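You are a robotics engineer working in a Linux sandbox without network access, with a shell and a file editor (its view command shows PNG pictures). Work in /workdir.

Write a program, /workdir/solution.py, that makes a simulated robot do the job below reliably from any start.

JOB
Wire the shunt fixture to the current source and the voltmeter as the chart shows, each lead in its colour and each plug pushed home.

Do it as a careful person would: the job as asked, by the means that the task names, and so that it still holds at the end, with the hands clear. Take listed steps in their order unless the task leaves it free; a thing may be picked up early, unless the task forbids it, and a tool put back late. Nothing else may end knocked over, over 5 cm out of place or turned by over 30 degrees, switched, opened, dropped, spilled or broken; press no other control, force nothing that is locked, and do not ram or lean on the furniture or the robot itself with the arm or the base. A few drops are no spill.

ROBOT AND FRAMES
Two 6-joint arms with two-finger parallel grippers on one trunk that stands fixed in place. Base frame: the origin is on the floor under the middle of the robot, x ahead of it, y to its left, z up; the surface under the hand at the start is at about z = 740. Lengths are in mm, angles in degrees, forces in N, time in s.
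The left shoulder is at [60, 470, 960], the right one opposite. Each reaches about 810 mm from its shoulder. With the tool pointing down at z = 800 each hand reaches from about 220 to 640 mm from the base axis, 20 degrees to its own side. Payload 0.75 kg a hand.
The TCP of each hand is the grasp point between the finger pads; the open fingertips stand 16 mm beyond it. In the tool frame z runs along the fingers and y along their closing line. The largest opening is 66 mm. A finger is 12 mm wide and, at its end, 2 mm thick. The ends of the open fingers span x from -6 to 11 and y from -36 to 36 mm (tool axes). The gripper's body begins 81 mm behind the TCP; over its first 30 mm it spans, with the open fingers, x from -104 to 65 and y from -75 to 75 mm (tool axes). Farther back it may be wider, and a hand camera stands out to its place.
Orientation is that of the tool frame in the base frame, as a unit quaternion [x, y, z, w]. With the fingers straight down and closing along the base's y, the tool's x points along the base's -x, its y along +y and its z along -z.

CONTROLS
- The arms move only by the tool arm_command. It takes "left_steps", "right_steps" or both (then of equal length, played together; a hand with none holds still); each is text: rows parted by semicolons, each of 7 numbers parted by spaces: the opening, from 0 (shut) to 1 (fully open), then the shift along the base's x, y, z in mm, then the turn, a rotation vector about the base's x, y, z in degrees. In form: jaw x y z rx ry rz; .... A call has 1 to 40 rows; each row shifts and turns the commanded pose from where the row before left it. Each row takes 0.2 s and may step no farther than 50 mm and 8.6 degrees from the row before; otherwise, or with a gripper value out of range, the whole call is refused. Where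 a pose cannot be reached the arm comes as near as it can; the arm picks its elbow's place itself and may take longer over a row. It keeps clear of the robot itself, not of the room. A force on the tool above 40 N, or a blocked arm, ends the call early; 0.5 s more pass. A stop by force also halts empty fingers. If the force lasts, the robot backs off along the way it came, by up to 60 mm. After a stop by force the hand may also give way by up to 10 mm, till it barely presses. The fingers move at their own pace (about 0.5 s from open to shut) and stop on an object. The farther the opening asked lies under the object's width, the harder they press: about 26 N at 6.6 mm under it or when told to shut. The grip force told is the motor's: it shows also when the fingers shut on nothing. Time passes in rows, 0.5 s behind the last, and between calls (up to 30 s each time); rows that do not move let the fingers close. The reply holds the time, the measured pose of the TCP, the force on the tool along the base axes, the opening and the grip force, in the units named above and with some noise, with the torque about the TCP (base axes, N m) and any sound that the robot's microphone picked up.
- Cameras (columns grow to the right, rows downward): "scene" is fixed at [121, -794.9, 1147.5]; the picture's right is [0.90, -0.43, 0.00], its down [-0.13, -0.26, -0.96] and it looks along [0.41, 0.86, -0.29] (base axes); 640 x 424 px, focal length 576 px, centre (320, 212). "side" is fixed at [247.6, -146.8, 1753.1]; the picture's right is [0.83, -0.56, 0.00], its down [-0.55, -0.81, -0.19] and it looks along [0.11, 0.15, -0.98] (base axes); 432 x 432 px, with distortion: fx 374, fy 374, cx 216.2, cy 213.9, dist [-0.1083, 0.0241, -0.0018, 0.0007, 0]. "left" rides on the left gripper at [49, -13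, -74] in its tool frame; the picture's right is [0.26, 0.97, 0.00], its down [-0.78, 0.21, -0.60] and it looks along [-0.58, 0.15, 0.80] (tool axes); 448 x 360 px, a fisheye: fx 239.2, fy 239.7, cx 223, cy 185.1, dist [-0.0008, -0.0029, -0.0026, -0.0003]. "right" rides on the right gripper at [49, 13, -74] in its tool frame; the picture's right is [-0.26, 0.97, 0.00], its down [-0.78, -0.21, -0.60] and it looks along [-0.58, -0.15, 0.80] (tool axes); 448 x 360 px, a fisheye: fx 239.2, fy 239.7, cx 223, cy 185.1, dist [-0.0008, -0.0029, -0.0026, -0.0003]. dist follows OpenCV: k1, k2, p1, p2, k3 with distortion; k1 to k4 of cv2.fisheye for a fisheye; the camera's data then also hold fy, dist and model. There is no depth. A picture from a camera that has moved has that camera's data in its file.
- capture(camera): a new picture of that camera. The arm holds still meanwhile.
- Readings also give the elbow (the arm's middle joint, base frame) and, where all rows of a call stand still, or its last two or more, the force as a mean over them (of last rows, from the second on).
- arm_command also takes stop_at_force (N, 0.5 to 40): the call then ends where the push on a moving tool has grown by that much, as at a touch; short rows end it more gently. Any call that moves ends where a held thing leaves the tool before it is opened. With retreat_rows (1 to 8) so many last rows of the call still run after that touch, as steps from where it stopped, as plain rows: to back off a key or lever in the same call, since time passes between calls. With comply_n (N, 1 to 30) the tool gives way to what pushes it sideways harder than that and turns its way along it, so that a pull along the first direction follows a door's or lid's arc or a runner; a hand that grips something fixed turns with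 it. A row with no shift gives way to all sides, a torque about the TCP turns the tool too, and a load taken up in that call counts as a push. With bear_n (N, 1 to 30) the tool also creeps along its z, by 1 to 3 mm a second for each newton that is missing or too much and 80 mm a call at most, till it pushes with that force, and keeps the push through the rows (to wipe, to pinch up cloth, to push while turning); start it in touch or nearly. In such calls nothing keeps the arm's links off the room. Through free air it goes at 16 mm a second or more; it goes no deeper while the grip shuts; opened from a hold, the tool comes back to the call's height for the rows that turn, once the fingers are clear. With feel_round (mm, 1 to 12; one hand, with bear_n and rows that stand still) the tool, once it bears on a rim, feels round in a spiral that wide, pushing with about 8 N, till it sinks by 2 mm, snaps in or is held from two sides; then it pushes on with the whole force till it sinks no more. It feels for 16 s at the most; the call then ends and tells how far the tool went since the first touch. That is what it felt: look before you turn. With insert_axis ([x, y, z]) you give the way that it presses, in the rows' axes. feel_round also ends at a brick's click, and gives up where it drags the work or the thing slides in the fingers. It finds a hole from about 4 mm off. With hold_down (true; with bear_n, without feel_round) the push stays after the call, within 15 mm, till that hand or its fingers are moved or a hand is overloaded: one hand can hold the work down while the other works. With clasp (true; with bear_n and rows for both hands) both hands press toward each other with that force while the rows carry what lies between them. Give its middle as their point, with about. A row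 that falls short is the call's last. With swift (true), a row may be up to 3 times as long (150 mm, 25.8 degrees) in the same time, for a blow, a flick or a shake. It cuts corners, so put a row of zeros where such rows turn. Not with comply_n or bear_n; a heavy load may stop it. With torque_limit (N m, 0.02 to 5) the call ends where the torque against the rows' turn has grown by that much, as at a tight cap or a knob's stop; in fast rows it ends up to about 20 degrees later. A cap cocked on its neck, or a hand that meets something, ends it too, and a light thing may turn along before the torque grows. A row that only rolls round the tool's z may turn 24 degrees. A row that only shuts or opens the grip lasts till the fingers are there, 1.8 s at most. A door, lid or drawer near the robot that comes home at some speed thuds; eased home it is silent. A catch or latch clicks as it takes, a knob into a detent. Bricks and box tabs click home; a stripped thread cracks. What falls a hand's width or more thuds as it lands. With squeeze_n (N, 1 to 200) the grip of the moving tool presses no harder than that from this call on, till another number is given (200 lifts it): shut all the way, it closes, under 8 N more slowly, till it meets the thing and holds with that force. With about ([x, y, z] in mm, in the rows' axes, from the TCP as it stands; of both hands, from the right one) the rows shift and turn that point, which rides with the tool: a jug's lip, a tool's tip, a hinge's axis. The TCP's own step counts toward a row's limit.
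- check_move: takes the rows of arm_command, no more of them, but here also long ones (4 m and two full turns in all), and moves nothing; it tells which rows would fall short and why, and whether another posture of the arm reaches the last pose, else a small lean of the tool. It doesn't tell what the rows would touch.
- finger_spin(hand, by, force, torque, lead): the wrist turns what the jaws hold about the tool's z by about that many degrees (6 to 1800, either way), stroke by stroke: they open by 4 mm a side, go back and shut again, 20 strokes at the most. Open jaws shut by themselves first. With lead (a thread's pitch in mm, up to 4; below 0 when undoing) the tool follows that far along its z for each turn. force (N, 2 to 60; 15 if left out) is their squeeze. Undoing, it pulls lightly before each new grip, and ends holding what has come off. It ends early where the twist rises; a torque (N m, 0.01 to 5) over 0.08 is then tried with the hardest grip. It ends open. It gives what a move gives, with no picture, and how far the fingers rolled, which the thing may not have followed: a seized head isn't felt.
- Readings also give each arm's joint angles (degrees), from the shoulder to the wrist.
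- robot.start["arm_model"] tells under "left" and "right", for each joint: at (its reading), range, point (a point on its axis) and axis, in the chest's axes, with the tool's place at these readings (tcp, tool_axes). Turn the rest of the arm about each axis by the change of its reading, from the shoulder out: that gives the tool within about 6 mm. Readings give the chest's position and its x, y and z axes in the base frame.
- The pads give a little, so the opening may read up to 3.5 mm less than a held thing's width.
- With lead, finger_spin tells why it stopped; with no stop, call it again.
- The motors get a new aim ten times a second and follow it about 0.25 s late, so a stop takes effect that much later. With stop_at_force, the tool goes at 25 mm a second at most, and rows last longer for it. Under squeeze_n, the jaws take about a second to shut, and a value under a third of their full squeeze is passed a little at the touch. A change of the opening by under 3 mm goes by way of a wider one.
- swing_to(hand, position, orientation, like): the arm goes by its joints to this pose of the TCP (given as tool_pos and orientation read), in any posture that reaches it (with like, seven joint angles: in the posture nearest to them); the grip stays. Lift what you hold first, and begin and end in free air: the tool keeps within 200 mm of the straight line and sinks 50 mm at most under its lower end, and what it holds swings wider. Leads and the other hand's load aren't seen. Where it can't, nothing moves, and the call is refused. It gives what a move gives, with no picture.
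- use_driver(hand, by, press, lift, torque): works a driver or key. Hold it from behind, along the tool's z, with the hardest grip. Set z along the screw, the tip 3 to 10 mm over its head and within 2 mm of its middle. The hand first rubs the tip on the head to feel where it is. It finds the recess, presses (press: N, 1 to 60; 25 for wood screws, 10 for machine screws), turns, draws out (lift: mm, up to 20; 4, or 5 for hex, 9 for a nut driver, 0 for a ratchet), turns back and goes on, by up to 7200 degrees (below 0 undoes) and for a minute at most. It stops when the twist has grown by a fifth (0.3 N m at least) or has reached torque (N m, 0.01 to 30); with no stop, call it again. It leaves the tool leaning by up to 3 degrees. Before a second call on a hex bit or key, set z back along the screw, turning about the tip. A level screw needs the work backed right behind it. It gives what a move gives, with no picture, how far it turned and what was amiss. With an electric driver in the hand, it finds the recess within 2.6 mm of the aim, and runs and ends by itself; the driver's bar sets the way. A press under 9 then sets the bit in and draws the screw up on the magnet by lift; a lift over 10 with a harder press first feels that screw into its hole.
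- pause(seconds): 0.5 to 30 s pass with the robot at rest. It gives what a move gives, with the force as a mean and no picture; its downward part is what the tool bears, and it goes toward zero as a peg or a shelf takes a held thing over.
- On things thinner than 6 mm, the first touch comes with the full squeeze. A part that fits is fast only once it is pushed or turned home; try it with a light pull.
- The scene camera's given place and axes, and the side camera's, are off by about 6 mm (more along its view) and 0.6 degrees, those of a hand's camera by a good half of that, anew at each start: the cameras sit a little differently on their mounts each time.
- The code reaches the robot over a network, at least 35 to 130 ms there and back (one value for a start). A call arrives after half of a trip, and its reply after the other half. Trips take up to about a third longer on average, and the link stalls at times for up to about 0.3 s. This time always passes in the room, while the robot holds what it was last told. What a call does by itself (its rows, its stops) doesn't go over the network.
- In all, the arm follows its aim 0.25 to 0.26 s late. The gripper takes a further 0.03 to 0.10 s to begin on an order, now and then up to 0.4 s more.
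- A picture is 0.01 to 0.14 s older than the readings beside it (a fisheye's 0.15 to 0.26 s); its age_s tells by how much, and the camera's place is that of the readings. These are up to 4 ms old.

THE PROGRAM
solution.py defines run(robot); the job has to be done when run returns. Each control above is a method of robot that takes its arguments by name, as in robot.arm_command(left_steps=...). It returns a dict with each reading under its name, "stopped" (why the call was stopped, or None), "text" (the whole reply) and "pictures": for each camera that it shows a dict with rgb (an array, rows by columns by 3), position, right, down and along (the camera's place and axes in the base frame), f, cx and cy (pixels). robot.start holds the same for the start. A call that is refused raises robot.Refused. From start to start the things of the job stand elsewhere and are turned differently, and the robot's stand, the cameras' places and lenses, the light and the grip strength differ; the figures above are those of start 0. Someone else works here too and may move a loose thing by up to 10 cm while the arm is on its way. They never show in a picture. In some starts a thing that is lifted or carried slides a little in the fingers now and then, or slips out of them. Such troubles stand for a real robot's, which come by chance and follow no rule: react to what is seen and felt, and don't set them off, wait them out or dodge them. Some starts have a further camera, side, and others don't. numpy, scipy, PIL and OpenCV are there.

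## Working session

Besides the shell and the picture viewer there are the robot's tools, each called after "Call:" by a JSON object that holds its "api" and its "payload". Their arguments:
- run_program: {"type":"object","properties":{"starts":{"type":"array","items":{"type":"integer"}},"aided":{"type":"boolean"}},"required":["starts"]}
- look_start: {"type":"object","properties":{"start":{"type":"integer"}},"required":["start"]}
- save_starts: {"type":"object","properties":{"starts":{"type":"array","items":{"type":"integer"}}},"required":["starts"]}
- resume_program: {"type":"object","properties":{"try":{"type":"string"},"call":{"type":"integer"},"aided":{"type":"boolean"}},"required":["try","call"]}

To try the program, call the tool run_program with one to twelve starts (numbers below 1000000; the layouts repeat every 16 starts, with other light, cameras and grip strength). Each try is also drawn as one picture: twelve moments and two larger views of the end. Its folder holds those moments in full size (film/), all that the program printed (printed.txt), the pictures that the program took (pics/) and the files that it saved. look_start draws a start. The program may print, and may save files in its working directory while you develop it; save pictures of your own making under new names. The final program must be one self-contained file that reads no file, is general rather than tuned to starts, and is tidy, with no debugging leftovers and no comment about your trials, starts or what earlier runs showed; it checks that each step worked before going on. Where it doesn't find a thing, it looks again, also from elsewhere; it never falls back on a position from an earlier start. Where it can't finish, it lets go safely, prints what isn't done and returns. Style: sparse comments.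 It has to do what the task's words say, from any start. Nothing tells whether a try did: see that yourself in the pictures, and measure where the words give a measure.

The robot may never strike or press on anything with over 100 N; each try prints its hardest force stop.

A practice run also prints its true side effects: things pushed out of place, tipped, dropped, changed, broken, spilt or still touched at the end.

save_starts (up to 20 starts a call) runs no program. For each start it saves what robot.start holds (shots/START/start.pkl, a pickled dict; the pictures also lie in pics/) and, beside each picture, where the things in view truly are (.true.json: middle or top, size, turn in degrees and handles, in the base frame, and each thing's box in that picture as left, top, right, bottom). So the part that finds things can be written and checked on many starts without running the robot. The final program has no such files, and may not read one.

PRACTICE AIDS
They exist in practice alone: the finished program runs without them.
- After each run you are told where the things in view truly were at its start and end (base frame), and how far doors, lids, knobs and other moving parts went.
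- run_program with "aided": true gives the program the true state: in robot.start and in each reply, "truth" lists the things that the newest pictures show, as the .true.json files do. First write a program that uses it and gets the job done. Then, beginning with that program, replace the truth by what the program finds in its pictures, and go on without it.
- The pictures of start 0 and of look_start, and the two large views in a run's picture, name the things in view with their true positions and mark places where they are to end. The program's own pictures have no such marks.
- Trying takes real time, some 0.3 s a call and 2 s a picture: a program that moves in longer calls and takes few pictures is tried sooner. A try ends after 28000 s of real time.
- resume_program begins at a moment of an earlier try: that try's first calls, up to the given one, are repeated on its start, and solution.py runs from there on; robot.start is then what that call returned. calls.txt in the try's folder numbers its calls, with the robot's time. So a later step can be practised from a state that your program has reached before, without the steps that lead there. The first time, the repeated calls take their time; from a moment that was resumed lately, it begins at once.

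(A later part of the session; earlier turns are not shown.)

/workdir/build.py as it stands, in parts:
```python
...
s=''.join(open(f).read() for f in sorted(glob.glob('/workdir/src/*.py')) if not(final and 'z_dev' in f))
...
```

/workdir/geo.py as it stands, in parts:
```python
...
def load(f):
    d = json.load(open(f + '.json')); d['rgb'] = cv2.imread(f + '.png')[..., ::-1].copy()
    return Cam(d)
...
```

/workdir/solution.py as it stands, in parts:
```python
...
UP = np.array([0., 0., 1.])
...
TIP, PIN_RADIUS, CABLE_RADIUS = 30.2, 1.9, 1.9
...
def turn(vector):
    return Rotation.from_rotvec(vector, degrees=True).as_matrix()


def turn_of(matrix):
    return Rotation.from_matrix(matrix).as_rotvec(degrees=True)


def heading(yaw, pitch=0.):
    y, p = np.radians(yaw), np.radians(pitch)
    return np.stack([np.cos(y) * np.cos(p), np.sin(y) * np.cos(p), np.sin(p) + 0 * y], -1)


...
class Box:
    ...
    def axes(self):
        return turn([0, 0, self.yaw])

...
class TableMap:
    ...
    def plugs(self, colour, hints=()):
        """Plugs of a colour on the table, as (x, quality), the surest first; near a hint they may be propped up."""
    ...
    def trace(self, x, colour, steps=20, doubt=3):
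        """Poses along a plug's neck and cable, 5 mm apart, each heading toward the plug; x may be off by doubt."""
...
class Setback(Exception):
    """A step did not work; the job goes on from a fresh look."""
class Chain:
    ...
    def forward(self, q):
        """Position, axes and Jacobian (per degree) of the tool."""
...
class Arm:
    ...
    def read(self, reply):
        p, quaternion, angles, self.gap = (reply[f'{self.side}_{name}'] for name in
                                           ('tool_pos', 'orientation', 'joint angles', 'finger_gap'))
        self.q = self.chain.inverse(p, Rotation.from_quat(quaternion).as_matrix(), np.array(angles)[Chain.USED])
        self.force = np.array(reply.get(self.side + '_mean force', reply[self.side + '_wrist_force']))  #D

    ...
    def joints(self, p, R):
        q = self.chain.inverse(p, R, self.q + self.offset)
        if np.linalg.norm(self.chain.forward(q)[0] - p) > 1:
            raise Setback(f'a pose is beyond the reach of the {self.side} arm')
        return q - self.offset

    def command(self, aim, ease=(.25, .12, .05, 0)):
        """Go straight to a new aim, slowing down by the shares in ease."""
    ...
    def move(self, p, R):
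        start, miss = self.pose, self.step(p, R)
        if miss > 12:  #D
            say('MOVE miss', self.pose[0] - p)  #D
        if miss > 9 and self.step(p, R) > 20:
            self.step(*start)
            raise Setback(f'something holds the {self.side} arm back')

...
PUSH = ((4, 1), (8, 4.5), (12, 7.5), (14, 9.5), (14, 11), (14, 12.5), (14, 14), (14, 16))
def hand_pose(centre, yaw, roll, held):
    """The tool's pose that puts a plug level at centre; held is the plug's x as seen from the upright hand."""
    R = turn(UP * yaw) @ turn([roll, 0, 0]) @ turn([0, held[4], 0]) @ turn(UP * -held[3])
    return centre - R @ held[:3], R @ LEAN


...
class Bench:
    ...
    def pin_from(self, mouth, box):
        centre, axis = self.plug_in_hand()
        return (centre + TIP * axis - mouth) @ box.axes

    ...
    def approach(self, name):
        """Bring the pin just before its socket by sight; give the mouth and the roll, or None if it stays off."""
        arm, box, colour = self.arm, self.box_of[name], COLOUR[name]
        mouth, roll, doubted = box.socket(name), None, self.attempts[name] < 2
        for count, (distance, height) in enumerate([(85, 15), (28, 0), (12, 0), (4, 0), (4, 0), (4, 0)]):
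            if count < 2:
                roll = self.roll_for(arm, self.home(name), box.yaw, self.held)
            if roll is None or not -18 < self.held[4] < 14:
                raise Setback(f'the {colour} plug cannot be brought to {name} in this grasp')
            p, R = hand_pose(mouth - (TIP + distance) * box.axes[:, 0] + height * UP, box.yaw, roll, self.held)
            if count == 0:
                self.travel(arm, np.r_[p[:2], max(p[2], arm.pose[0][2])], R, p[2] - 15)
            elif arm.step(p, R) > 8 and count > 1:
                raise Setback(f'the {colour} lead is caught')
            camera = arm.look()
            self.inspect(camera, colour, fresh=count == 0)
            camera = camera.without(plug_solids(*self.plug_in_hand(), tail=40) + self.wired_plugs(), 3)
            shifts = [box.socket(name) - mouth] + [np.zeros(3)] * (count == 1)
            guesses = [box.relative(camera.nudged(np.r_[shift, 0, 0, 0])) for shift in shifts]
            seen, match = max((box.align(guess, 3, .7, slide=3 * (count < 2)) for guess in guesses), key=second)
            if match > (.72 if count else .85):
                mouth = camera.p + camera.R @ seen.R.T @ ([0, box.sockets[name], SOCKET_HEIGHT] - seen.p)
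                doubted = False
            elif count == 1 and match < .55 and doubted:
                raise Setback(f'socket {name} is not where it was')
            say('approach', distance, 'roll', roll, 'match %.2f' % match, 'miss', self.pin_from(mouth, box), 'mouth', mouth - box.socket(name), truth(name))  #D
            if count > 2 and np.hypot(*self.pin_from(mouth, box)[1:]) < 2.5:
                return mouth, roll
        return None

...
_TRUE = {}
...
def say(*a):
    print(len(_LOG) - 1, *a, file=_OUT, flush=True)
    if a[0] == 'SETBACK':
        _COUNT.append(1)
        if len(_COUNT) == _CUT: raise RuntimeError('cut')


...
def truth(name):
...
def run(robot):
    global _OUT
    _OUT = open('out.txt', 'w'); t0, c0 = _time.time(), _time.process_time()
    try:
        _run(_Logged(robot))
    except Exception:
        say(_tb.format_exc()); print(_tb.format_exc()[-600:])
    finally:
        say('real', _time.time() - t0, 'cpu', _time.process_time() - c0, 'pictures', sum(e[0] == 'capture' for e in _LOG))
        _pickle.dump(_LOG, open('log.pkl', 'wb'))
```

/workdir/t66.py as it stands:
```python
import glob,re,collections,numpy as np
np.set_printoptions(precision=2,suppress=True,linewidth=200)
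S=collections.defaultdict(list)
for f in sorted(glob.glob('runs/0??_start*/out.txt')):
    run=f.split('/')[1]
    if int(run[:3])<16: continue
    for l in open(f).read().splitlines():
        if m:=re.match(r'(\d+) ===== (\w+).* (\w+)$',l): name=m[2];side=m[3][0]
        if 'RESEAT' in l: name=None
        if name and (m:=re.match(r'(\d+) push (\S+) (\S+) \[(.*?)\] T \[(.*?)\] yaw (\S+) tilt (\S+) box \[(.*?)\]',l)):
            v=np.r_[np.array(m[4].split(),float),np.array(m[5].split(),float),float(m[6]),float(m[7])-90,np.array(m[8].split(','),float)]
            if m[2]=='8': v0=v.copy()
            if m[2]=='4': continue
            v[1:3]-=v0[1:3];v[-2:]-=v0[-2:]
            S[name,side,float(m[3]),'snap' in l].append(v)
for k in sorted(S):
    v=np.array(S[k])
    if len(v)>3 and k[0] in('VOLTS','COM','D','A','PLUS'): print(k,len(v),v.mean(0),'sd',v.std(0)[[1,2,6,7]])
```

```bash
cd /workdir && sed -i 's/^S=collections.defaultdict(list)$/S=collections.defaultdict(list);name=None/' t66.py && python3 t66.py
```

```text
('A', 'l', 4.5, False) 29 [  7.33   0.     0.   -20.41  -0.06  -0.2    0.21   0.21   0.     0.  ] sd [0.   0.   0.55 0.85]
('A', 'l', 7.5, False) 24 [  9.74  -0.28  -0.22 -18.25  -0.18  -0.14   0.71   0.04   0.     0.  ] sd [0.29 0.21 0.45 0.68]
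('A', 'l', 9.5, True) 23 [ 13.87  -0.19  -0.17 -14.13  -0.01  -0.14   0.43   0.35   0.     0.  ] sd [0.3  0.28 0.5  0.7 ]
('A', 'r', 4.5, False) 35 [  8.     0.     0.   -20.83   0.11   0.27  -0.23  -0.74   0.     0.  ] sd [0.   0.   0.54 1.02]
('A', 'r', 7.5, False) 32 [ 10.57   0.33  -0.38 -18.41   0.34   0.15  -0.66  -0.56   0.     0.  ] sd [0.31 0.35 0.64 1.34]
('A', 'r', 9.5, False) 16 [ 12.33   0.83  -0.53 -17.19   0.47   0.21  -0.44  -0.69   0.12   0.  ] sd [0.36 0.67 0.79 1.86]
('A', 'r', 9.5, True) 16 [ 14.56   0.25  -0.47 -14.5    0.24  -0.16  -0.56   0.19   0.     0.  ] sd [0.32 0.29 0.61 0.81]
('A', 'r', 11.0, False) 7 [ 13.09   1.24  -0.45 -17.29   0.06   0.61  -0.14  -1.57   0.29   0.14] sd [0.42 0.82 0.83 2.06]
('A', 'r', 11.0, True) 9 [ 15.05   0.7   -0.43 -14.22   0.53   0.12  -0.11   0.     0.11   0.  ] sd [0.23 0.7  0.74 1.33]
('A', 'r', 12.5, True) 4 [ 16.65   1.28  -0.26 -14.5   -0.1    0.4    0.75  -1.75   0.5    0.25] sd [0.94 1.08 1.3  0.83]
('COM', 'r', 4.5, False) 61 [  8.16   0.     0.   -20.19   0.16  -0.59   0.     1.11   0.     0.  ] sd [0.   0.   0.48 1.12]
('COM', 'r', 7.5, False) 57 [ 10.57   0.22  -0.31 -17.9    0.25  -0.63  -0.28   1.19   0.     0.  ] sd [0.28 0.34 0.52 1.29]
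('COM', 'r', 9.5, False) 6 [ 11.07   0.28  -1.18 -17.22   0.27  -1.6   -0.5    3.83   0.     0.  ] sd [0.51 1.04 0.76 2.67]
('COM', 'r', 9.5, True) 51 [ 14.31   0.18  -0.25 -14.25   0.14  -0.47  -0.29   1.12   0.     0.  ] sd [0.28 0.28 0.46 0.83]
('D', 'r', 4.5, False) 62 [  8.03   0.     0.   -21.31   0.09  -0.26  -0.39   0.06   0.     0.  ] sd [0.   0.   0.77 1.97]
('D', 'r', 7.5, False) 60 [ 10.73   0.2   -0.21 -18.71   0.22  -0.2   -0.63   0.27   0.     0.  ] sd [0.35 0.32 0.66 1.08]
('D', 'r', 9.5, False) 31 [ 12.95   0.37  -0.14 -17.18   0.31  -0.07  -0.71  -0.16   0.06   0.  ] sd [0.47 0.4  0.73 1.19]
('D', 'r', 9.5, True) 29 [ 14.48   0.02  -0.12 -14.48   0.12  -0.38  -0.52   0.79   0.03   0.  ] sd [0.35 0.24 0.68 0.66]
('D', 'r', 11.0, False) 10 [ 12.98   0.59  -0.28 -17.5    0.3    0.2   -0.6   -0.7    0.     0.  ] sd [0.54 0.65 0.8  1.55]
('D', 'r', 11.0, True) 21 [ 15.55   0.14  -0.   -14.36   0.13  -0.15  -0.62   0.14   0.14  -0.05] sd [0.56 0.33 0.79 0.89]
('D', 'r', 12.5, False) 5 [ 15.31   0.2   -0.17 -17.4    0.74   0.9   -1.6   -2.2    0.6    0.  ] sd [0.71 0.66 0.8  0.75]
('D', 'r', 12.5, True) 5 [ 15.83  -0.24   0.43 -15.     0.28  -0.1   -0.4   -0.2    0.6   -0.2 ] sd [0.75 0.12 0.49 1.47]
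('PLUS', 'l', 4.5, False) 61 [  8.62   0.     0.   -20.14   0.04  -0.    -0.21  -0.15   0.     0.  ] sd [0.   0.   0.55 1.21]
('PLUS', 'l', 7.5, False) 61 [ 10.7   -0.18  -0.21 -18.12  -0.03  -0.08   0.21  -0.03   0.     0.  ] sd [0.24 0.26 0.55 1.34]
('PLUS', 'l', 9.5, False) 8 [ 12.14  -0.29  -0.38 -17.4    0.19   0.02   0.25   0.     0.     0.  ] sd [0.2  0.49 0.43 3.  ]
('PLUS', 'l', 9.5, True) 53 [ 14.55  -0.18  -0.2  -14.21  -0.05  -0.19  -0.02   0.11   0.     0.  ] sd [0.33 0.23 0.57 0.94]
('PLUS', 'l', 11.0, True) 6 [ 15.23  -0.14  -0.41 -14.4    0.07   0.57   0.    -1.67   0.     0.  ] sd [0.31 0.48 0.   0.94]
('VOLTS', 'r', 4.5, False) 61 [  8.77   0.     0.   -20.24   0.13   0.1    0.    -0.46   0.     0.  ] sd [0.   0.   0.48 0.82]
('VOLTS', 'r', 7.5, False) 59 [ 10.98   0.14  -0.21 -18.14   0.2    0.07  -0.27  -0.59   0.     0.  ] sd [0.29 0.16 0.63 0.81]
('VOLTS', 'r', 9.5, False) 9 [ 12.84   0.76  -0.4  -17.03   0.19   0.12   0.    -1.     0.22   0.11] sd [0.61 0.58 1.25 1.63]
('VOLTS', 'r', 9.5, True) 50 [ 14.76   0.18  -0.21 -14.33   0.06  -0.06  -0.12  -0.26   0.02   0.04] sd [0.39 0.24 0.52 0.69]
('VOLTS', 'r', 11.0, False) 4 [ 14.53   1.51  -0.22 -16.92   0.05  -0.35   0.75   0.     1.     0.  ] sd [1.09 0.93 1.48 2.35]
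('VOLTS', 'r', 11.0, True) 5 [ 15.5    0.48  -0.29 -14.82  -0.12   0.5    0.4   -1.8    0.4    0.  ] sd [0.41 0.13 0.8  0.75]
```

```bash
cd /workdir && for x in 017_start37:85 018_start52:336 026_start2004:129 026_start3044:192 026_start3021:328 016_start8:626 016_start8:646; do r=${x%:*}; i=${x#*:}; echo $x; awk -v i=$i '$1>=i-6 && $1<=i' runs/$r/out.txt | grep -E 'push|held|approach' | cut -c1-130| sed -E 's/mouth \[[^]]*\]//; s/ +/ /g'; done
```

```text
017_start37:85
79 held [ 2.7 0.16 -10.43 -0.64 -1.51] 0.82
79 approach 4 roll 0.0 match 0.93 miss [-4.32 0.2 0.16] T [-32. 0. -1.1] yaw 0 tilt 92 box [553.
80 push 4 1 [ 1.38 -0.18 -0.78] T [-26. 0. -2.1] yaw 0 tilt 92 box [553.0, -165.0] 
81 push 8 4.5 [ 7.41 -0.13 -1.44] T [-20. 0. -2.1] yaw 0 tilt 94 box [553.0, -165.0] 
82 push 12 7.5 [ 9.09 -0.24 -1.52] T [-19. 0. -2.1] yaw 0 tilt 94 box [553.0, -165.0] 
83 push 14 9.5 [ 9.84 -0.42 -2.77] T [-18. 0. -2.1] yaw 0 tilt 96 box [553.0, -165.0] 
84 push 14 11 [10.7 -0.32 -2.84] T [-18. 1. -3.1] yaw 0 tilt 96 box [553.0, -165.0] 
85 push 14 12.5 [11.12 -0.2 -2.99] T [-19. 1. -3.1] yaw 0 tilt 96 box [554.0, -165.0] 
018_start52:336
330 held [ 5.9 0.24 -13.7 -0.84 -3.06] 0.62
330 approach 4 roll 0.0 match 0.94 miss [-4.86 0.57 -0.18] T [-32. 1. -1.1] yaw 1 tilt 92 box [553.0,
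331 push 4 1 [ 3.79 0.2 -1.44] T [-24. 0. -2.1] yaw 0 tilt 94 box [553.0, -215.0] 
332 push 8 4.5 [ 7.3 0.19 -1.27] T [-20. 0. -2.1] yaw 0 tilt 94 box [553.0, -215.0] 
333 push 12 7.5 [ 8.62 1.02 -3.1 ] T [-20. 1. -3.1] yaw 0 tilt 97 box [553.0, -215.0] 
334 push 14 9.5 [ 9.35 1.47 -3.65] T [-19. 1. -3.1] yaw -1 tilt 97 box [553.0, -215.0] 
335 push 14 11 [10.95 1.96 -3.26] T [-19. -0.3 -3.1] yaw 0 tilt 97 box [554.0, -215.0] 
336 push 14 12.5 [11.36 1.97 -3.14] T [-19. -0.3 -3.1] yaw 0 tilt 97 box [554.0, -215.0] 
026_start2004:129
123 held [ 2.32 0. -11.36 0.54 -0.62] 0.8
123 approach 4 roll 0.0 match 0.93 miss [-3.67 1.43 -0.49] T [-31.3 2. -1.1] yaw -1 tilt 90 box [54
124 push 4 1 [ 1.97 -0.36 -1.39] T [-26.4 -0.2 -2.1] yaw 0 tilt 91 box [540.0, 97.0] 
125 push 8 4.5 [ 5.71 -0.73 -2.59] T [-22.3 0.7 -3.1] yaw 0 tilt 95 box [540.0, 97.0] 
126 push 12 7.5 [ 8.85 -0.91 -2.55] T [-19.4 0.6 -2.1] yaw 0 tilt 95 box [540.0, 97.0] 
127 push 14 9.5 [ 9.85 -1.22 -2.45] T [-18.4 0.5 -2.1] yaw 0 tilt 95 box [540.0, 97.0] 
128 push 14 11 [10.95 -1.73 -3.03] T [-19. 0.8 -3.1] yaw -1 tilt 96 box [541.0, 97.0] 
129 push 14 12.5 [11.86 -2.09 -2.44] T [-19. 0.8 -2.1] yaw -1 tilt 95 box [541.0, 97.0] 
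026_start3044:192
186 held [ 6.05 -0.14 -12.94 0.47 2.68] 0.78
186 approach 4 roll 18.0 match 0.96 miss [-4.54 -0.2 -0.82] T [-34. 0. -0.1] yaw 0 tilt 88 box [553.0
187 push 4 1 [ 3.75 -0.1 -0.27] T [-26. 0. 0.9] yaw 0 tilt 87 box [553.0, -60.0] 
188 push 8 4.5 [ 8.22 0.8 -0.14] T [-21. 0. 0.9] yaw 0 tilt 87 box [553.0, -60.0] 
189 push 12 7.5 [10.58 0.87 -0.25] T [-19. 0. 0.9] yaw 0 tilt 87 box [553.0, -60.0] 
190 push 14 9.5 [11.61 1.45 -0.47] T [-18. 0. 0.9] yaw 0 tilt 87 box [553.0, -60.0] 
191 push 14 11 [13.71 2.57 0.46] T [-18. -1.3 1.9] yaw 1 tilt 86 box [554.0, -59.0] 
192 push 14 12.5 [14.13 2.84 0.57] T [-18. -1.3 1.9] yaw 1 tilt 86 box [554.0, -59.0] 
026_start3021:328
322 held [ 6.94 -0.43 -13.93 -0.08 1.04] 0.81
322 approach 4 roll 0.0 match 0.89 miss [-5.4 -0.21 0.07] T [-35. 0. 1.9] yaw 0 tilt 88 box [553.0,
323 push 4 1 [ 3.64 -0.51 -0.94] T [-26. 0. 0.9] yaw 0 tilt 89 box [553.0, -10.0] 
324 push 8 4.5 [ 8.2 0.04 -1.24] T [-22. 0. 0.9] yaw 0 tilt 88 box [553.0, -10.0] 
325 push 12 7.5 [11.21 0.02 -1.17] T [-19. 0. 0.9] yaw 0 tilt 88 box [553.0, -10.0] 
326 push 14 9.5 [11.67 0.13 -1.16] T [-18. 0. 0.9] yaw 0 tilt 88 box [553.0, -10.0] 
327 push 14 11 [11.99 0.17 -1.02] T [-18. 0. 0.9] yaw 0 tilt 88 box [553.0, -10.0] 
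328 push 14 12.5 [15.58 -0.71 -0.41] T [-17. 0.2 0.9] yaw 0 tilt 87 box [554.0, -10.0] 
016_start8:626
620 held [ 4.32 0. -11.46 -0.26 -1.03] 0.77
620 approach 4 roll 0.0 match 0.93 miss [-4.59 -0.5 0.83] T [-32.7 -1. 0.9] yaw 1 tilt 90 box [543.0,
621 push 4 1 [ 3.79 0.19 -0.09] T [-24.6 -0.5 -0.1] yaw 0 tilt 90 box [543.0, -163.0] 
622 push 8 4.5 [ 8.23 0.18 -0.38] T [-20.5 -0.7 -0.1] yaw 0 tilt 91 box [543.0, -163.0] 
623 push 12 7.5 [10.21 0.65 -0.46] T [-18.5 -0.3 -0.1] yaw -1 tilt 91 box [543.0, -163.0] 
624 push 14 9.5 [10.88 0.88 -2.15] T [-17.7 0.8 -2.1] yaw -1 tilt 93 box [543.0, -163.0] 
625 push 14 11 [13.87 1.26 -1.94] T [-18.4 -0.4 -2.1] yaw 1 tilt 94 box [545.0, -164.0] 
626 push 14 12.5 [17.62 1.11 -0.89] T [-17.1 -1.3 -1.1] yaw 2 tilt 92 box [547.0, -164.0] 
016_start8:646
641 push 12 7.5 [ 6.47 -0.99 -3.47] T [-17.4 -0.2 0.9] yaw 1 tilt 88 box [547.0, -165.0] 
642 push 14 9.5 [ 7.42 0.21 -2.88] T [-16.7 1. 0.9] yaw 0 tilt 87 box [547.0, -165.0] 
643 push 14 11 [ 8.33 0.63 -2.7 ] T [-17.3 -0.3 0.9] yaw 0 tilt 87 box [548.0, -165.0] 
644 push 14 12.5 [10.64 1.13 -1.62] T [-16. -1.1 1.9] yaw 1 tilt 86 box [549.0, -165.0] 
645 push 14 14 [15.15 0.98 -1.16] T [-16.3 -0.1 1.9] yaw 1 tilt 85 box [553.0, -167.0] 
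646 push 14 16 [15.25 1.01 -1.26] T [-16.3 -0.1 1.9] yaw 1 tilt 85 box [553.0, -167.0] 
```

```bash
cd /workdir && cp -r src src_v11 && cat build.py && cat > x_exp.py <<'E'


def _aim(self, box, mouth, roll, depth, F):
    arm, inward = self.arm, box.axes[:, 0]
    goal = arm.joints(*hand_pose(mouth + (depth - TIP) * inward, box.yaw, roll, self.held))
    jacobian = arm.chain.forward(goal)[2]
    play = np.clip(np.linalg.solve(jacobian, np.r_[inward, 0, 0, 0]) / .02, -1, 1) * arm.PLAY * np.sign(F[0])
    return goal + play + np.degrees(jacobian[:3].T @ box.axes @ F) / 1000 / arm.STIFFNESS


def _sweep(arm, aims):
    rows = []
    for aim in aims:
        (a, A, _), (b, B, _) = arm.chain.forward(arm.aim), arm.chain.forward(aim)
        n = int(max(np.linalg.norm(b - a) / 45, np.linalg.norm(turn_of(B @ A.T)) / 8)) + 1
        rows += [' '.join('%.4f' % v for v in (0, *(b - a) / n, *turn_of(B @ A.T) / n))] * n
        arm.aim = aim
    reply = arm.robot.arm_command(**{arm.side + '_steps': '; '.join(rows)})
    arm.read(reply); arm.heard += reply.get('heard') or ''
    if reply['stopped']:
        arm.aim = arm.q; raise Setback('stopped')


_TRIALS = [(m, b) for m in 'SBFW' for b in ((0, 0), (3, 0), (3, 2.5), (0, -4), (0, 4), (-3, 0))]
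_choose = Bench.choose
Bench.choose = lambda self, plugs: _choose(self, {k: v for k, v in plugs.items() if k == 'VOLTS'})
_FIRST = []


def _face():
    b = _TRUE['bench voltmeter']
    return np.r_[np.array(b['centre'][:2]) + (turn(UP * (b['yaw'] + 90)) @ [-55, 0, 0])[:2], b['yaw']]


def _plug_in(self, name):
    arm, box = self.arm, self.box_of[name]
    if not _FIRST:
        _FIRST.append(_time.time()); np.random.default_rng(int(abs(arm.q[0]) * 1000)).shuffle(_TRIALS)
    while _TRIALS and _time.time() - _FIRST[0] < 1250:
        self.attempts[name] = 2
        aimed = self.approach(name)
        if not aimed:
            p, R = arm.pose; arm.move(p - 30 * box.axes[:, 0], R); continue
        mouth, roll = aimed
        mode, bias = _TRIALS.pop()
        f0, c0, arm.heard, trace = _face(), np.r_[_TRUE['bench voltmeter']['centre'][:2], _TRUE['bench voltmeter']['yaw']], '', []

        def aim(depth, force, side=(0, 0)):
            return _aim(self, box, mouth, roll, depth, np.r_[force, np.add(side, np.multiply(bias, np.clip(force, 0, 9.5) / 9.5 * (depth > 8)))])

        def note(tag):
            v = self.pin_from(mouth, box); trace.append((tag, *v.round(1)))
            say('x', tag, v, truth(name), arm.heard); return v

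        arm.command(aim(4, 1)); arm.command(aim(8, 4.5)); ref = note(4.5)
        if ref[0] > 5:
            side = np.zeros(2)
            for depth, force in PUSH[2:6] if mode in 'SF' else ((14, 10), (14, 11.5), (14, 13)):
                if mode == 'B':
                    _sweep(arm, [aim(6, -1)] * 3 * (force > 10) + [aim(depth, force)] * 2)
                elif mode == 'W':
                    _sweep(arm, [aim(depth, force - 1)] + [aim(depth, force - .5, 3 * heading(a)[:2]) for a in np.arange(180, 541, 60.)] + [aim(depth, force - .5)] * 2)
                else:
                    arm.command(aim(depth, force, side))
                v = note(force)
                if mode == 'F':
                    side = np.clip(side - 2 * (v[1:] - .7 * ref[1:] - [.1, -.25]), -5, 5)
                if 'snap' in arm.heard or v[0] > 18: break
        snapped = 'snap' in arm.heard
        arm.command(arm.q)
        say('TRIAL', mode, bias, snapped, trace[-1][0], (np.r_[_TRUE['bench voltmeter']['centre'][:2], _TRUE['bench voltmeter']['yaw']] - c0).tolist(), trace)
        at = self.pin_from(mouth, box); mouth = mouth + box.axes @ [at[0] - 14, at[1], 0]
        for force in ((7, 9, 11, 13) if snapped else (4, 7, 9)):
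            arm.command(_aim(self, box, mouth, roll, 12, np.r_[-force, 0, 0]))
            if note(-force)[0] < 4: break
        p, R = arm.pose
        arm.move(p - 15 * box.axes[:, 0], R)
        d = _face() - f0
        box.origin, box.yaw = box.origin + np.r_[d[:2], 0], box.yaw + d[2]
    raise RuntimeError('end')


Bench.plug_in = _plug_in
E
python3 build.py && sed -i 's/for count, (distance, height) in enumerate(\[(85, 15), (28, 0), (12, 0), (4, 0), (4, 0), (4, 0)\]):/for count, (distance, height) in list(enumerate([(85, 15), (22, 0), (4, 0), (4, 0), (4, 0), (4, 0)]))[int(np.linalg.norm(self.pin_from(mouth, box)) < 60 and len(_TRIALS) < 24):]:/; s/if count > 2 and np.hypot/if count > 1 and np.hypot/; s/print(_tb.format_exc()\[-600:\])/print(_tb.format_exc()[-60:])/' solution.py && cat x_exp.py >> solution.py && python3 -c "
import solution as s, numpy as np
np.random.default_rng(3).shuffle(s._TRIALS); print(s._TRIALS[:4])" && grep -c '_TRIALS) < 24' solution.py; python3 - <<'E'
import pickle
L=pickle.load(open('/workdir/runs/026_start3042/log.pkl','rb'))
print([[t['name'][:5] for t in L[i][2]['truth'] if t['name'][:5] in('bench','shunt')] for i in range(730,742)])
E
```

```text
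import sys,glob,re
final='final' in sys.argv
s=''.join(open(f).read() for f in sorted(glob.glob('/workdir/src/*.py')) if not(final and 'z_dev' in f))
if final: s=''.join(l for l in s.splitlines(True) if not l.rstrip().endswith('#D'))
open('/workdir/solution.py','w').write(s);compile(s,'solution.py','exec');print(len(s.splitlines()),'lines')
1707 lines
[('F', (3, 0)), ('F', (0, 0)), ('F', (0, -4)), ('W', (-3, 0))]
1
[['bench', 'shunt'], ['bench', 'shunt'], ['bench', 'shunt'], ['bench', 'shunt'], ['bench', 'shunt'], ['bench', 'shunt'], ['bench', 'shunt'], ['bench', 'shunt'], ['bench', 'shunt'], ['bench', 'shunt'], ['bench', 'shunt'], ['bench', 'shunt']]
```

Call:
{"api": "run_program", "payload": {"starts": [3042,8,3,3021,18,3013,9,3044,3000,15], "aided": true}}

```text
start 3042: the program ran to its end; ended at 684 s after 436 calls; force stops 0; side effects: sw yellow lead a is still touched; picture: runs/027_start3042/film.png
truly, at the start (base frame, mm): red patch lead middle [286.0, -66.0, 743.0]; red banana plug middle [403.0, -57.0, 746.0], turned -97.0 degrees; red banana plug middle [397.0, -104.0, 746.0], turned -97.0 degrees; black patch lead middle [318.0, 150.0, 743.0]; black banana plug middle [422.0, 210.0, 746.0], turned -67.0 degrees; black banana plug middle [432.0, 165.0, 746.0], turned -70.0 degrees; yellow patch lead middle [269.0, -153.0, 743.0]; yellow banana plug middle [385.0, -170.0, 746.0], turned -110.0 degrees; yellow banana plug middle [368.0, -215.0, 746.0], turned -110.0 degrees; blue patch lead middle [300.0, 63.0, 745.0]; blue banana plug middle [421.0, 71.0, 746.0], turned 97.0 degrees; blue banana plug middle [403.0, 43.0, 747.0], turned 70.0 degrees; current source middle [553.0, 145.0, 787.0], turned -90.0 degrees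; brass thumb nut middle [365.0, 287.0, 750.0], turned -90.0 degrees; shunt fixture middle [553.0, -10.0, 797.0], turned -90.0 degrees; brass thumb nut middle [420.0, 287.0, 750.0], turned -90.0 degrees
truly, at the end (base frame, mm): red patch lead middle [286.0, -63.0, 743.0]; red banana plug middle [402.0, -65.0, 746.0], turned -101.0 degrees; red banana plug middle [396.0, -105.0, 746.0], turned -100.0 degrees; black patch lead middle [318.0, 150.0, 743.0]; black banana plug middle [422.0, 210.0, 746.0], turned -67.0 degrees; black banana plug middle [432.0, 165.0, 746.0], turned -70.0 degrees; yellow patch lead middle [387.0, -79.0, 755.0]; yellow banana plug middle [497.0, -102.0, 776.0], turned -108.0 degrees; yellow banana plug middle [472.0, -5.0, 748.0], turned -46.0 degrees; blue patch lead middle [300.0, 63.0, 745.0]; blue banana plug middle [421.0, 71.0, 746.0], turned 97.0 degrees; blue banana plug middle [403.0, 43.0, 747.0], turned 70.0 degrees; bench voltmeter middle [575.0, -168.0, 787.0], turned -107.0 degrees; shunt fixture middle [553.0, -10.0, 797.0], turned -90.0 degrees; brass thumb nut middle [365.0, 287.0, 750.0], turned -90.0 degrees; steel pillar middle [380.0, 340.0, 752.0], turned -90.0 degrees
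Trying again: the yellow plug cannot be brought to VOLTS in this grasp
in _plug_in
    raise RuntimeError('end')
RuntimeError: end

start 8: the program ran to its end; ended at 1015 s after 610 calls; force stops 0; side effects: sw meter was pushed out of place; picture: runs/027_start8/film.png
truly, at the start (base frame, mm): red patch lead middle [298.0, -66.0, 743.0]; red banana plug middle [410.0, -30.0, 746.0], turned -83.0 degrees; red banana plug middle [416.0, -77.0, 746.0], turned -84.0 degrees; black patch lead middle [294.0, 213.0, 743.0]; black banana plug middle [410.0, 172.0, 746.0], turned -114.0 degrees; black banana plug middle [377.0, 142.0, 746.0], turned -118.0 degrees; yellow patch lead middle [303.0, -143.0, 743.0]; yellow banana plug middle [421.0, -148.0, 746.0], turned -106.0 degrees; yellow banana plug middle [407.0, -194.0, 746.0], turned -106.0 degrees; blue patch lead middle [328.0, 95.0, 743.0]; blue banana plug middle [443.0, 76.0, 746.0], turned -110.0 degrees; blue banana plug middle [428.0, 30.0, 746.0], turned -113.0 degrees; brass thumb nut middle [365.0, 287.0, 750.0], turned -90.0 degrees; brass thumb nut middle [420.0, 287.0, 750.0], turned -90.0 degrees; current source middle [553.0, 145.0, 787.0], turned -90.0 degrees; steel pillar middle [380.0, 340.0, 752.0], turned -90.0 degrees
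truly, at the end (base frame, mm): red patch lead middle [298.0, -59.0, 743.0]; red banana plug middle [410.0, -30.0, 746.0], turned -84.0 degrees; red banana plug middle [415.0, -76.0, 746.0], turned -91.0 degrees; black patch lead middle [294.0, 213.0, 743.0]; black banana plug middle [410.0, 172.0, 746.0], turned -114.0 degrees; black banana plug middle [377.0, 142.0, 746.0], turned -118.0 degrees; yellow patch lead middle [139.0, -281.0, 715.0]; yellow banana plug middle [241.0, -252.0, 746.0], turned -77.0 degrees; yellow banana plug middle [222.0, -215.0, 746.0], turned -50.0 degrees; blue patch lead middle [328.0, 95.0, 743.0]; blue banana plug middle [443.0, 76.0, 746.0], turned -110.0 degrees; blue banana plug middle [428.0, 30.0, 746.0], turned -113.0 degrees; bench voltmeter middle [363.0, -225.0, 787.0], turned -53.0 degrees; brass thumb nut middle [365.0, 287.0, 750.0], turned -90.0 degrees; steel pillar middle [380.0, 340.0, 752.0], turned -90.0 degrees; brass thumb nut middle [420.0, 287.0, 750.0], turned -90.0 degrees
Trying again: the yellow lead is caught
Trying again: the yellow plug cannot be brought to VOLTS in this grasp
Trying again: the yellow lead is caught
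Trying again: the yellow lead is caught
Trying again: the yellow lead is caught
Trying again: the yellow lead is caught
Trying again: something lies in the way of the fingers
                ^^^^^^^^^^^^^^^^^^^^^^^^^
RuntimeError: cut

start 3: the program ran to its end; ended at 723 s after 455 calls; force stops 0; side effects: sw yellow lead a is still touched; picture: runs/027_start3/film.png
truly, at the start (base frame, mm): red patch lead middle [294.0, -80.0, 743.0]; red banana plug middle [402.0, -34.0, 746.0], turned -79.0 degrees; red banana plug middle [412.0, -81.0, 746.0], turned -79.0 degrees; black patch lead middle [284.0, 187.0, 743.0]; black banana plug middle [401.0, 181.0, 746.0], turned -105.0 degrees; black banana plug middle [389.0, 134.0, 746.0], turned -105.0 degrees; yellow patch lead middle [328.0, -200.0, 743.0]; yellow banana plug middle [445.0, -184.0, 746.0], turned -94.0 degrees; yellow banana plug middle [441.0, -232.0, 746.0], turned -94.0 degrees; blue patch lead middle [290.0, 80.0, 743.0]; blue banana plug middle [406.0, 60.0, 746.0], turned -112.0 degrees; blue banana plug middle [388.0, 15.0, 746.0], turned -112.0 degrees; brass thumb nut middle [365.0, 287.0, 750.0], turned -90.0 degrees; brass thumb nut middle [420.0, 287.0, 750.0], turned -90.0 degrees; bench voltmeter middle [553.0, -165.0, 787.0], turned -90.0 degrees; steel pillar middle [380.0, 340.0, 752.0], turned -90.0 degrees
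truly, at the end (base frame, mm): red patch lead middle [288.0, -65.0, 743.0]; red banana plug middle [398.0, -34.0, 746.0], turned -87.0 degrees; red banana plug middle [408.0, -80.0, 746.0], turned -87.0 degrees; black patch lead middle [284.0, 187.0, 743.0]; black banana plug middle [401.0, 181.0, 746.0], turned -105.0 degrees; black banana plug middle [389.0, 134.0, 746.0], turned -105.0 degrees; yellow patch lead middle [374.0, -83.0, 758.0]; yellow banana plug middle [484.0, -78.0, 781.0], turned -98.0 degrees; yellow banana plug middle [462.0, -15.0, 748.0], turned -55.0 degrees; blue patch lead middle [290.0, 80.0, 743.0]; blue banana plug middle [406.0, 60.0, 746.0], turned -112.0 degrees; blue banana plug middle [388.0, 15.0, 746.0], turned -112.0 degrees; shunt fixture middle [560.0, -1.0, 797.0], turned -89.0 degrees; bench voltmeter middle [583.0, -163.0, 787.0], turned -100.0 degrees; brass thumb nut middle [365.0, 287.0, 750.0], turned -90.0 degrees; steel pillar middle [380.0, 340.0, 752.0], turned -90.0 degrees
Trying again: the yellow plug cannot be brought to VOLTS in this grasp
in _plug_in
    raise RuntimeError('end')
RuntimeError: end

start 3021: the program ran to its end; ended at 839 s after 557 calls; force stops 0; side effects: sw yellow lead a is still touched; sw yellow lead a does not stay where it was left; picture: runs/027_start3021/film.png
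truly, at the start (base frame, mm): red patch lead middle [290.0, -36.0, 743.0]; red banana plug middle [408.0, -29.0, 746.0], turned -98.0 degrees; red banana plug middle [401.0, -77.0, 746.0], turned -98.0 degrees; black patch lead middle [267.0, 152.0, 743.0]; black banana plug middle [379.0, 188.0, 746.0], turned -84.0 degrees; black banana plug middle [384.0, 140.0, 746.0], turned -84.0 degrees; yellow patch lead middle [288.0, -137.0, 743.0]; yellow banana plug middle [401.0, -169.0, 746.0], turned -118.0 degrees; yellow banana plug middle [378.0, -211.0, 746.0], turned -118.0 degrees; blue patch lead middle [263.0, 54.0, 743.0]; blue banana plug middle [381.0, 56.0, 746.0], turned -101.0 degrees; blue banana plug middle [372.0, 9.0, 746.0], turned -101.0 degrees; brass thumb nut middle [365.0, 287.0, 750.0], turned -90.0 degrees; bench voltmeter middle [565.0, -167.0, 787.0], turned -91.0 degrees; brass thumb nut middle [420.0, 287.0, 750.0], turned -90.0 degrees; shunt fixture middle [553.0, -10.0, 797.0], turned -90.0 degrees
truly, at the end (base frame, mm): red patch lead middle [295.0, -27.0, 743.0]; red banana plug middle [408.0, -26.0, 746.0], turned -97.0 degrees; red banana plug middle [410.0, -40.0, 747.0], turned -90.0 degrees; black patch lead middle [267.0, 152.0, 743.0]; black banana plug middle [379.0, 188.0, 746.0], turned -84.0 degrees; black banana plug middle [384.0, 140.0, 746.0], turned -84.0 degrees; yellow patch lead middle [324.0, -142.0, 754.0]; yellow banana plug middle [439.0, -120.0, 772.0], turned -90.0 degrees; yellow banana plug middle [380.0, -60.0, 750.0], turned -21.0 degrees; blue patch lead middle [263.0, 54.0, 743.0]; blue banana plug middle [381.0, 56.0, 746.0], turned -101.0 degrees; blue banana plug middle [372.0, 9.0, 746.0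], turned -101.0 degrees; bench voltmeter middle [523.0, -156.0, 787.0], turned -91.0 degrees; shunt fixture middle [553.0, -10.0, 797.0], turned -90.0 degrees; brass thumb nut middle [365.0, 287.0, 750.0], turned -90.0 degrees; steel pillar middle [380.0, 340.0, 752.0], turned -90.0 degrees
Trying again: the yellow lead is caught
Trying again: the yellow lead is caught
in _plug_in
    raise RuntimeError('end')
RuntimeError: end

start 18: the program ran to its end; ended at 849 s after 522 calls; force stops 0; side effects: sw yellow lead a is still touched; picture: runs/027_start18/film.png
truly, at the start (base frame, mm): red patch lead middle [286.0, -66.0, 743.0]; red banana plug middle [403.0, -57.0, 746.0], turned -97.0 degrees; red banana plug middle [397.0, -104.0, 746.0], turned -97.0 degrees; black patch lead middle [318.0, 150.0, 743.0]; black banana plug middle [422.0, 210.0, 746.0], turned -67.0 degrees; black banana plug middle [432.0, 165.0, 746.0], turned -70.0 degrees; yellow patch lead middle [269.0, -153.0, 743.0]; yellow banana plug middle [385.0, -170.0, 746.0], turned -110.0 degrees; yellow banana plug middle [368.0, -215.0, 746.0], turned -110.0 degrees; blue patch lead middle [300.0, 63.0, 745.0]; blue banana plug middle [421.0, 71.0, 746.0], turned 97.0 degrees; blue banana plug middle [403.0, 43.0, 747.0], turned 70.0 degrees; brass thumb nut middle [365.0, 287.0, 750.0], turned -90.0 degrees; brass thumb nut middle [420.0, 287.0, 750.0], turned -90.0 degrees; current source middle [553.0, 145.0, 787.0], turned -90.0 degrees; brass thumb nut middle [475.0, 287.0, 750.0], turned -90.0 degrees
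truly, at the end (base frame, mm): red patch lead middle [285.0, -53.0, 743.0]; red banana plug middle [400.0, -58.0, 746.0], turned -101.0 degrees; red banana plug middle [396.0, -88.0, 746.0], turned -97.0 degrees; black patch lead middle [318.0, 150.0, 743.0]; black banana plug middle [422.0, 210.0, 746.0], turned -67.0 degrees; black banana plug middle [432.0, 165.0, 746.0], turned -70.0 degrees; yellow patch lead middle [336.0, -116.0, 756.0]; yellow banana plug middle [446.0, -96.0, 775.0], turned -93.0 degrees; yellow banana plug middle [379.0, -12.0, 747.0], turned -22.0 degrees; blue patch lead middle [300.0, 63.0, 745.0]; blue banana plug middle [421.0, 71.0, 746.0], turned 97.0 degrees; blue banana plug middle [403.0, 43.0, 747.0], turned 70.0 degrees; bench voltmeter middle [554.0, -162.0, 787.0], turned -98.0 degrees; shunt fixture middle [553.0, -10.0, 797.0], turned -90.0 degrees; brass thumb nut middle [365.0, 287.0, 750.0], turned -90.0 degrees; steel pillar middle [380.0, 340.0, 752.0], turned -90.0 degrees
Trying again: the yellow plug cannot be brought to VOLTS in this grasp
Trying again: the yellow plug cannot be brought to VOLTS in this grasp
Trying again: the yellow lead is caught
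in _plug_in
    raise RuntimeError('end')
RuntimeError: end

start 3013: the program ran to its end; ended at 910 s after 549 calls; force stops 0; side effects: sw yellow lead a is still touched; picture: runs/027_start3013/film.png
truly, at the start (base frame, mm): red patch lead middle [273.0, -87.0, 743.0]; red banana plug middle [375.0, -29.0, 746.0], turned -72.0 degrees; red banana plug middle [390.0, -74.0, 746.0], turned -72.0 degrees; black patch lead middle [316.0, 132.0, 743.0]; black banana plug middle [428.0, 169.0, 746.0], turned -83.0 degrees; black banana plug middle [433.0, 121.0, 746.0], turned -83.0 degrees; yellow patch lead middle [278.0, -164.0, 743.0]; yellow banana plug middle [391.0, -132.0, 746.0], turned -86.0 degrees; yellow banana plug middle [394.0, -180.0, 746.0], turned -86.0 degrees; blue patch lead middle [331.0, 21.0, 743.0]; blue banana plug middle [439.0, 70.0, 746.0], turned -78.0 degrees; blue banana plug middle [449.0, 23.0, 746.0], turned -78.0 degrees; brass thumb nut middle [365.0, 287.0, 750.0], turned -90.0 degrees; bench voltmeter middle [553.0, -165.0, 787.0], turned -90.0 degrees; current source middle [548.0, 148.0, 787.0], turned -88.0 degrees; brass thumb nut middle [420.0, 287.0, 750.0], turned -90.0 degrees
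truly, at the end (base frame, mm): red patch lead middle [267.0, -77.0, 743.0]; red banana plug middle [373.0, -28.0, 746.0], turned -77.0 degrees; red banana plug middle [384.0, -69.0, 746.0], turned -76.0 degrees; black patch lead middle [316.0, 132.0, 743.0]; black banana plug middle [428.0, 169.0, 746.0], turned -83.0 degrees; black banana plug middle [433.0, 121.0, 746.0], turned -83.0 degrees; yellow patch lead middle [397.0, -94.0, 752.0]; yellow banana plug middle [507.0, -101.0, 775.0], turned -103.0 degrees; yellow banana plug middle [457.0, 2.0, 747.0], turned -31.0 degrees; blue patch lead middle [331.0, 21.0, 743.0]; blue banana plug middle [439.0, 70.0, 746.0], turned -78.0 degrees; blue banana plug middle [449.0, 25.0, 746.0], turned -76.0 degrees; shunt fixture middle [552.0, -8.0, 797.0], turned -92.0 degrees; bench voltmeter middle [596.0, -166.0, 787.0], turned -105.0 degrees; brass thumb nut middle [365.0, 287.0, 750.0], turned -90.0 degrees; steel pillar middle [380.0, 340.0, 752.0], turned -90.0 degrees
Trying again: the yellow plug cannot be brought to VOLTS in this grasp
Trying again: the yellow plug cannot be brought to VOLTS in this grasp
Trying again: no plug is in sight and within reach
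Trying again: no plug is in sight and within reach
Trying again: the yellow lead is caught
in _plug_in
    raise RuntimeError('end')
RuntimeError: end

start 9: the program ran to its end; ended at 824 s after 540 calls; force stops 0; side effects: sw yellow lead a is still touched; sw shunt is still touched; picture: runs/027_start9/film.png
truly, at the start (base frame, mm): red patch lead middle [288.0, -112.0, 743.0]; red banana plug middle [396.0, -65.0, 746.0], turned -79.0 degrees; red banana plug middle [406.0, -113.0, 746.0], turned -79.0 degrees; black patch lead middle [250.0, 174.0, 743.0]; black banana plug middle [366.0, 155.0, 746.0], turned -111.0 degrees; black banana plug middle [349.0, 110.0, 746.0], turned -111.0 degrees; yellow patch lead middle [312.0, -228.0, 743.0]; yellow banana plug middle [418.0, -177.0, 746.0], turned -76.0 degrees; yellow banana plug middle [429.0, -224.0, 746.0], turned -76.0 degrees; blue patch lead middle [319.0, 63.0, 743.0]; blue banana plug middle [435.0, 86.0, 746.0], turned -91.0 degrees; blue banana plug middle [434.0, 38.0, 746.0], turned -91.0 degrees; bench voltmeter middle [553.0, -165.0, 787.0], turned -90.0 degrees; brass thumb nut middle [365.0, 287.0, 750.0], turned -90.0 degrees; brass thumb nut middle [420.0, 287.0, 750.0], turned -90.0 degrees; current source middle [553.0, 145.0, 787.0], turned -90.0 degrees
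truly, at the end (base frame, mm): red patch lead middle [305.0, -111.0, 743.0]; red banana plug middle [399.0, -49.0, 746.0], turned -79.0 degrees; red banana plug middle [432.0, -111.0, 746.0], turned -79.0 degrees; black patch lead middle [250.0, 174.0, 743.0]; black banana plug middle [366.0, 155.0, 746.0], turned -111.0 degrees; black banana plug middle [349.0, 110.0, 746.0], turned -111.0 degrees; yellow patch lead middle [423.0, -91.0, 753.0]; yellow banana plug middle [535.0, -98.0, 773.0], turned -106.0 degrees; yellow banana plug middle [463.0, 17.0, 747.0], turned -19.0 degrees; blue patch lead middle [319.0, 63.0, 743.0]; blue banana plug middle [435.0, 86.0, 746.0], turned -91.0 degrees; blue banana plug middle [434.0, 38.0, 746.0], turned -90.0 degrees; shunt fixture middle [551.0, -7.0, 797.0], turned -93.0 degrees; bench voltmeter middle [620.0, -168.0, 787.0], turned -106.0 degrees; brass thumb nut middle [365.0, 287.0, 750.0], turned -90.0 degrees; steel pillar middle [380.0, 340.0, 752.0], turned -90.0 degrees
Trying again: the yellow plug cannot be brought to VOLTS in this grasp
Trying again: the yellow plug cannot be brought to VOLTS in this grasp
Trying again: the yellow plug cannot be brought to VOLTS in this grasp
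in _plug_in
    raise RuntimeError('end')
RuntimeError: end

start 3044: the program ran to its end; ended at 833 s after 485 calls; force stops 0; side effects: sw meter was pushed out of place; picture: runs/027_start3044/film.png
truly, at the start (base frame, mm): red patch lead middle [332.0, -68.0, 744.0]; red banana plug middle [448.0, -90.0, 746.0], turned -115.0 degrees; red banana plug middle [430.0, -131.0, 746.0], turned -113.0 degrees; black patch lead middle [314.0, 103.0, 743.0]; black banana plug middle [429.0, 126.0, 746.0], turned -91.0 degrees; black banana plug middle [428.0, 78.0, 746.0], turned -91.0 degrees; yellow patch lead middle [287.0, -204.0, 743.0]; yellow banana plug middle [404.0, -214.0, 746.0], turned -107.0 degrees; yellow banana plug middle [391.0, -260.0, 746.0], turned -107.0 degrees; blue patch lead middle [281.0, -70.0, 743.0]; blue banana plug middle [369.0, 8.0, 747.0], turned -62.0 degrees; blue banana plug middle [397.0, -38.0, 746.0], turned -64.0 degrees; current source middle [540.0, 97.0, 787.0], turned -88.0 degrees; bench voltmeter middle [553.0, -215.0, 787.0], turned -90.0 degrees; shunt fixture middle [553.0, -60.0, 797.0], turned -90.0 degrees; brass thumb nut middle [365.0, 237.0, 750.0], turned -90.0 degrees
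truly, at the end (base frame, mm): red patch lead middle [333.0, -65.0, 744.0]; red banana plug middle [447.0, -90.0, 746.0], turned -112.0 degrees; red banana plug middle [434.0, -120.0, 746.0], turned -107.0 degrees; black patch lead middle [314.0, 103.0, 743.0]; black banana plug middle [429.0, 126.0, 746.0], turned -91.0 degrees; black banana plug middle [428.0, 78.0, 746.0], turned -91.0 degrees; yellow patch lead middle [215.0, -201.0, 750.0]; yellow banana plug middle [312.0, -222.0, 775.0], turned -66.0 degrees; yellow banana plug middle [313.0, -130.0, 746.0], turned -58.0 degrees; blue patch lead middle [268.0, -52.0, 744.0]; blue banana plug middle [373.0, 7.0, 747.0], turned -62.0 degrees; blue banana plug middle [384.0, -45.0, 746.0], turned -76.0 degrees; bench voltmeter middle [394.0, -228.0, 787.0], turned -67.0 degrees; brass thumb nut middle [365.0, 237.0, 750.0], turned -90.0 degrees; steel pillar middle [380.0, 290.0, 752.0], turned -90.0 degrees; red test board middle [310.0, 360.0, 748.0], turned -94.0 degrees
Trying again: the yellow lead is caught
Trying again: the yellow plug cannot be brought to VOLTS in this grasp
Trying again: the yellow lead is caught
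Trying again: the yellow lead is caught
Trying again: the yellow plug is not where it was, or out of reach
Trying again: the yellow plug is not where it was, or out of reach
Trying again: the yellow plug is not where it was, or out of reach
                ^^^^^^^^^^^^^^^^^^^^^^^^^
RuntimeError: cut

start 3000: the program ran to its end; ended at 679 s after 472 calls; force stops 1, the hardest at 40 N; side effects: sw yellow lead a is still touched; picture: runs/027_start3000/film.png
truly, at the start (base frame, mm): red patch lead middle [298.0, -66.0, 743.0]; red banana plug middle [410.0, -30.0, 746.0], turned -83.0 degrees; red banana plug middle [416.0, -77.0, 746.0], turned -84.0 degrees; black patch lead middle [294.0, 213.0, 743.0]; black banana plug middle [410.0, 172.0, 746.0], turned -114.0 degrees; black banana plug middle [377.0, 142.0, 746.0], turned -118.0 degrees; yellow patch lead middle [303.0, -143.0, 743.0]; yellow banana plug middle [421.0, -148.0, 746.0], turned -106.0 degrees; yellow banana plug middle [407.0, -194.0, 746.0], turned -106.0 degrees; blue patch lead middle [328.0, 95.0, 743.0]; blue banana plug middle [443.0, 76.0, 746.0], turned -110.0 degrees; blue banana plug middle [428.0, 30.0, 746.0], turned -113.0 degrees; brass thumb nut middle [365.0, 287.0, 750.0], turned -90.0 degrees; current source middle [553.0, 145.0, 787.0], turned -90.0 degrees; brass thumb nut middle [420.0, 287.0, 750.0], turned -90.0 degrees; brass thumb nut middle [475.0, 287.0, 750.0], turned -90.0 degrees
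truly, at the end (base frame, mm): red patch lead middle [296.0, -57.0, 743.0]; red banana plug middle [410.0, -30.0, 746.0], turned -84.0 degrees; red banana plug middle [413.0, -72.0, 746.0], turned -87.0 degrees; black patch lead middle [294.0, 213.0, 743.0]; black banana plug middle [410.0, 172.0, 746.0], turned -114.0 degrees; black banana plug middle [377.0, 142.0, 746.0], turned -118.0 degrees; yellow patch lead middle [369.0, -88.0, 758.0]; yellow banana plug middle [483.0, -87.0, 776.0], turned -102.0 degrees; yellow banana plug middle [467.0, -48.0, 750.0], turned -62.0 degrees; blue patch lead middle [328.0, 95.0, 743.0]; blue banana plug middle [443.0, 76.0, 746.0], turned -110.0 degrees; blue banana plug middle [428.0, 30.0, 746.0], turned -113.0 degrees; shunt fixture middle [550.0, -4.0, 797.0], turned -94.0 degrees; bench voltmeter middle [581.0, -164.0, 787.0], turned -106.0 degrees; brass thumb nut middle [365.0, 287.0, 750.0], turned -90.0 degrees; steel pillar middle [380.0, 340.0, 752.0], turned -90.0 degrees
Trying again: the right arm was stopped: stopped in row 3 (right hand): the force on the tool passed its limit at 40 N (the readings are from after the stop); the commanded pose is now the measured one
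in _plug_in
    raise RuntimeError('end')
RuntimeError: end

start 15: the program ran to its end; ended at 710 s after 475 calls; force stops 0; side effects: sw yellow lead a is still touched; picture: runs/027_start15/film.png
truly, at the start (base frame, mm): red patch lead middle [329.0, -58.0, 743.0]; red banana plug middle [440.0, -18.0, 746.0], turned -82.0 degrees; red banana plug middle [447.0, -65.0, 746.0], turned -82.0 degrees; black patch lead middle [327.0, 240.0, 743.0]; black banana plug middle [444.0, 227.0, 746.0], turned -108.0 degrees; black banana plug middle [429.0, 181.0, 746.0], turned -108.0 degrees; yellow patch lead middle [290.0, -160.0, 743.0]; yellow banana plug middle [408.0, -165.0, 746.0], turned -104.0 degrees; yellow banana plug middle [396.0, -211.0, 746.0], turned -104.0 degrees; blue patch lead middle [270.0, 62.0, 743.0]; blue banana plug middle [386.0, 81.0, 746.0], turned -93.0 degrees; blue banana plug middle [384.0, 33.0, 746.0], turned -93.0 degrees; brass thumb nut middle [365.0, 287.0, 750.0], turned -90.0 degrees; brass thumb nut middle [420.0, 287.0, 750.0], turned -90.0 degrees; current source middle [553.0, 145.0, 787.0], turned -90.0 degrees; steel pillar middle [380.0, 340.0, 752.0], turned -90.0 degrees
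truly, at the end (base frame, mm): red patch lead middle [331.0, -52.0, 743.0]; red banana plug middle [440.0, -18.0, 746.0], turned -81.0 degrees; red banana plug middle [449.0, -46.0, 746.0], turned -78.0 degrees; black patch lead middle [327.0, 240.0, 743.0]; black banana plug middle [444.0, 227.0, 746.0], turned -108.0 degrees; black banana plug middle [429.0, 181.0, 746.0], turned -108.0 degrees; yellow patch lead middle [314.0, -99.0, 756.0]; yellow banana plug middle [425.0, -96.0, 773.0], turned -91.0 degrees; yellow banana plug middle [421.0, -64.0, 748.0], turned -74.0 degrees; blue patch lead middle [270.0, 62.0, 743.0]; blue banana plug middle [386.0, 81.0, 746.0], turned -93.0 degrees; blue banana plug middle [384.0, 33.0, 746.0], turned -93.0 degrees; bench voltmeter middle [540.0, -158.0, 787.0], turned -94.0 degrees; shunt fixture middle [553.0, -10.0, 797.0], turned -90.0 degrees; brass thumb nut middle [365.0, 287.0, 750.0], turned -90.0 degrees; steel pillar middle [380.0, 340.0, 752.0], turned -90.0 degrees
Trying again: the yellow lead is caught
in _plug_in
    raise RuntimeError('end')
RuntimeError: end
```

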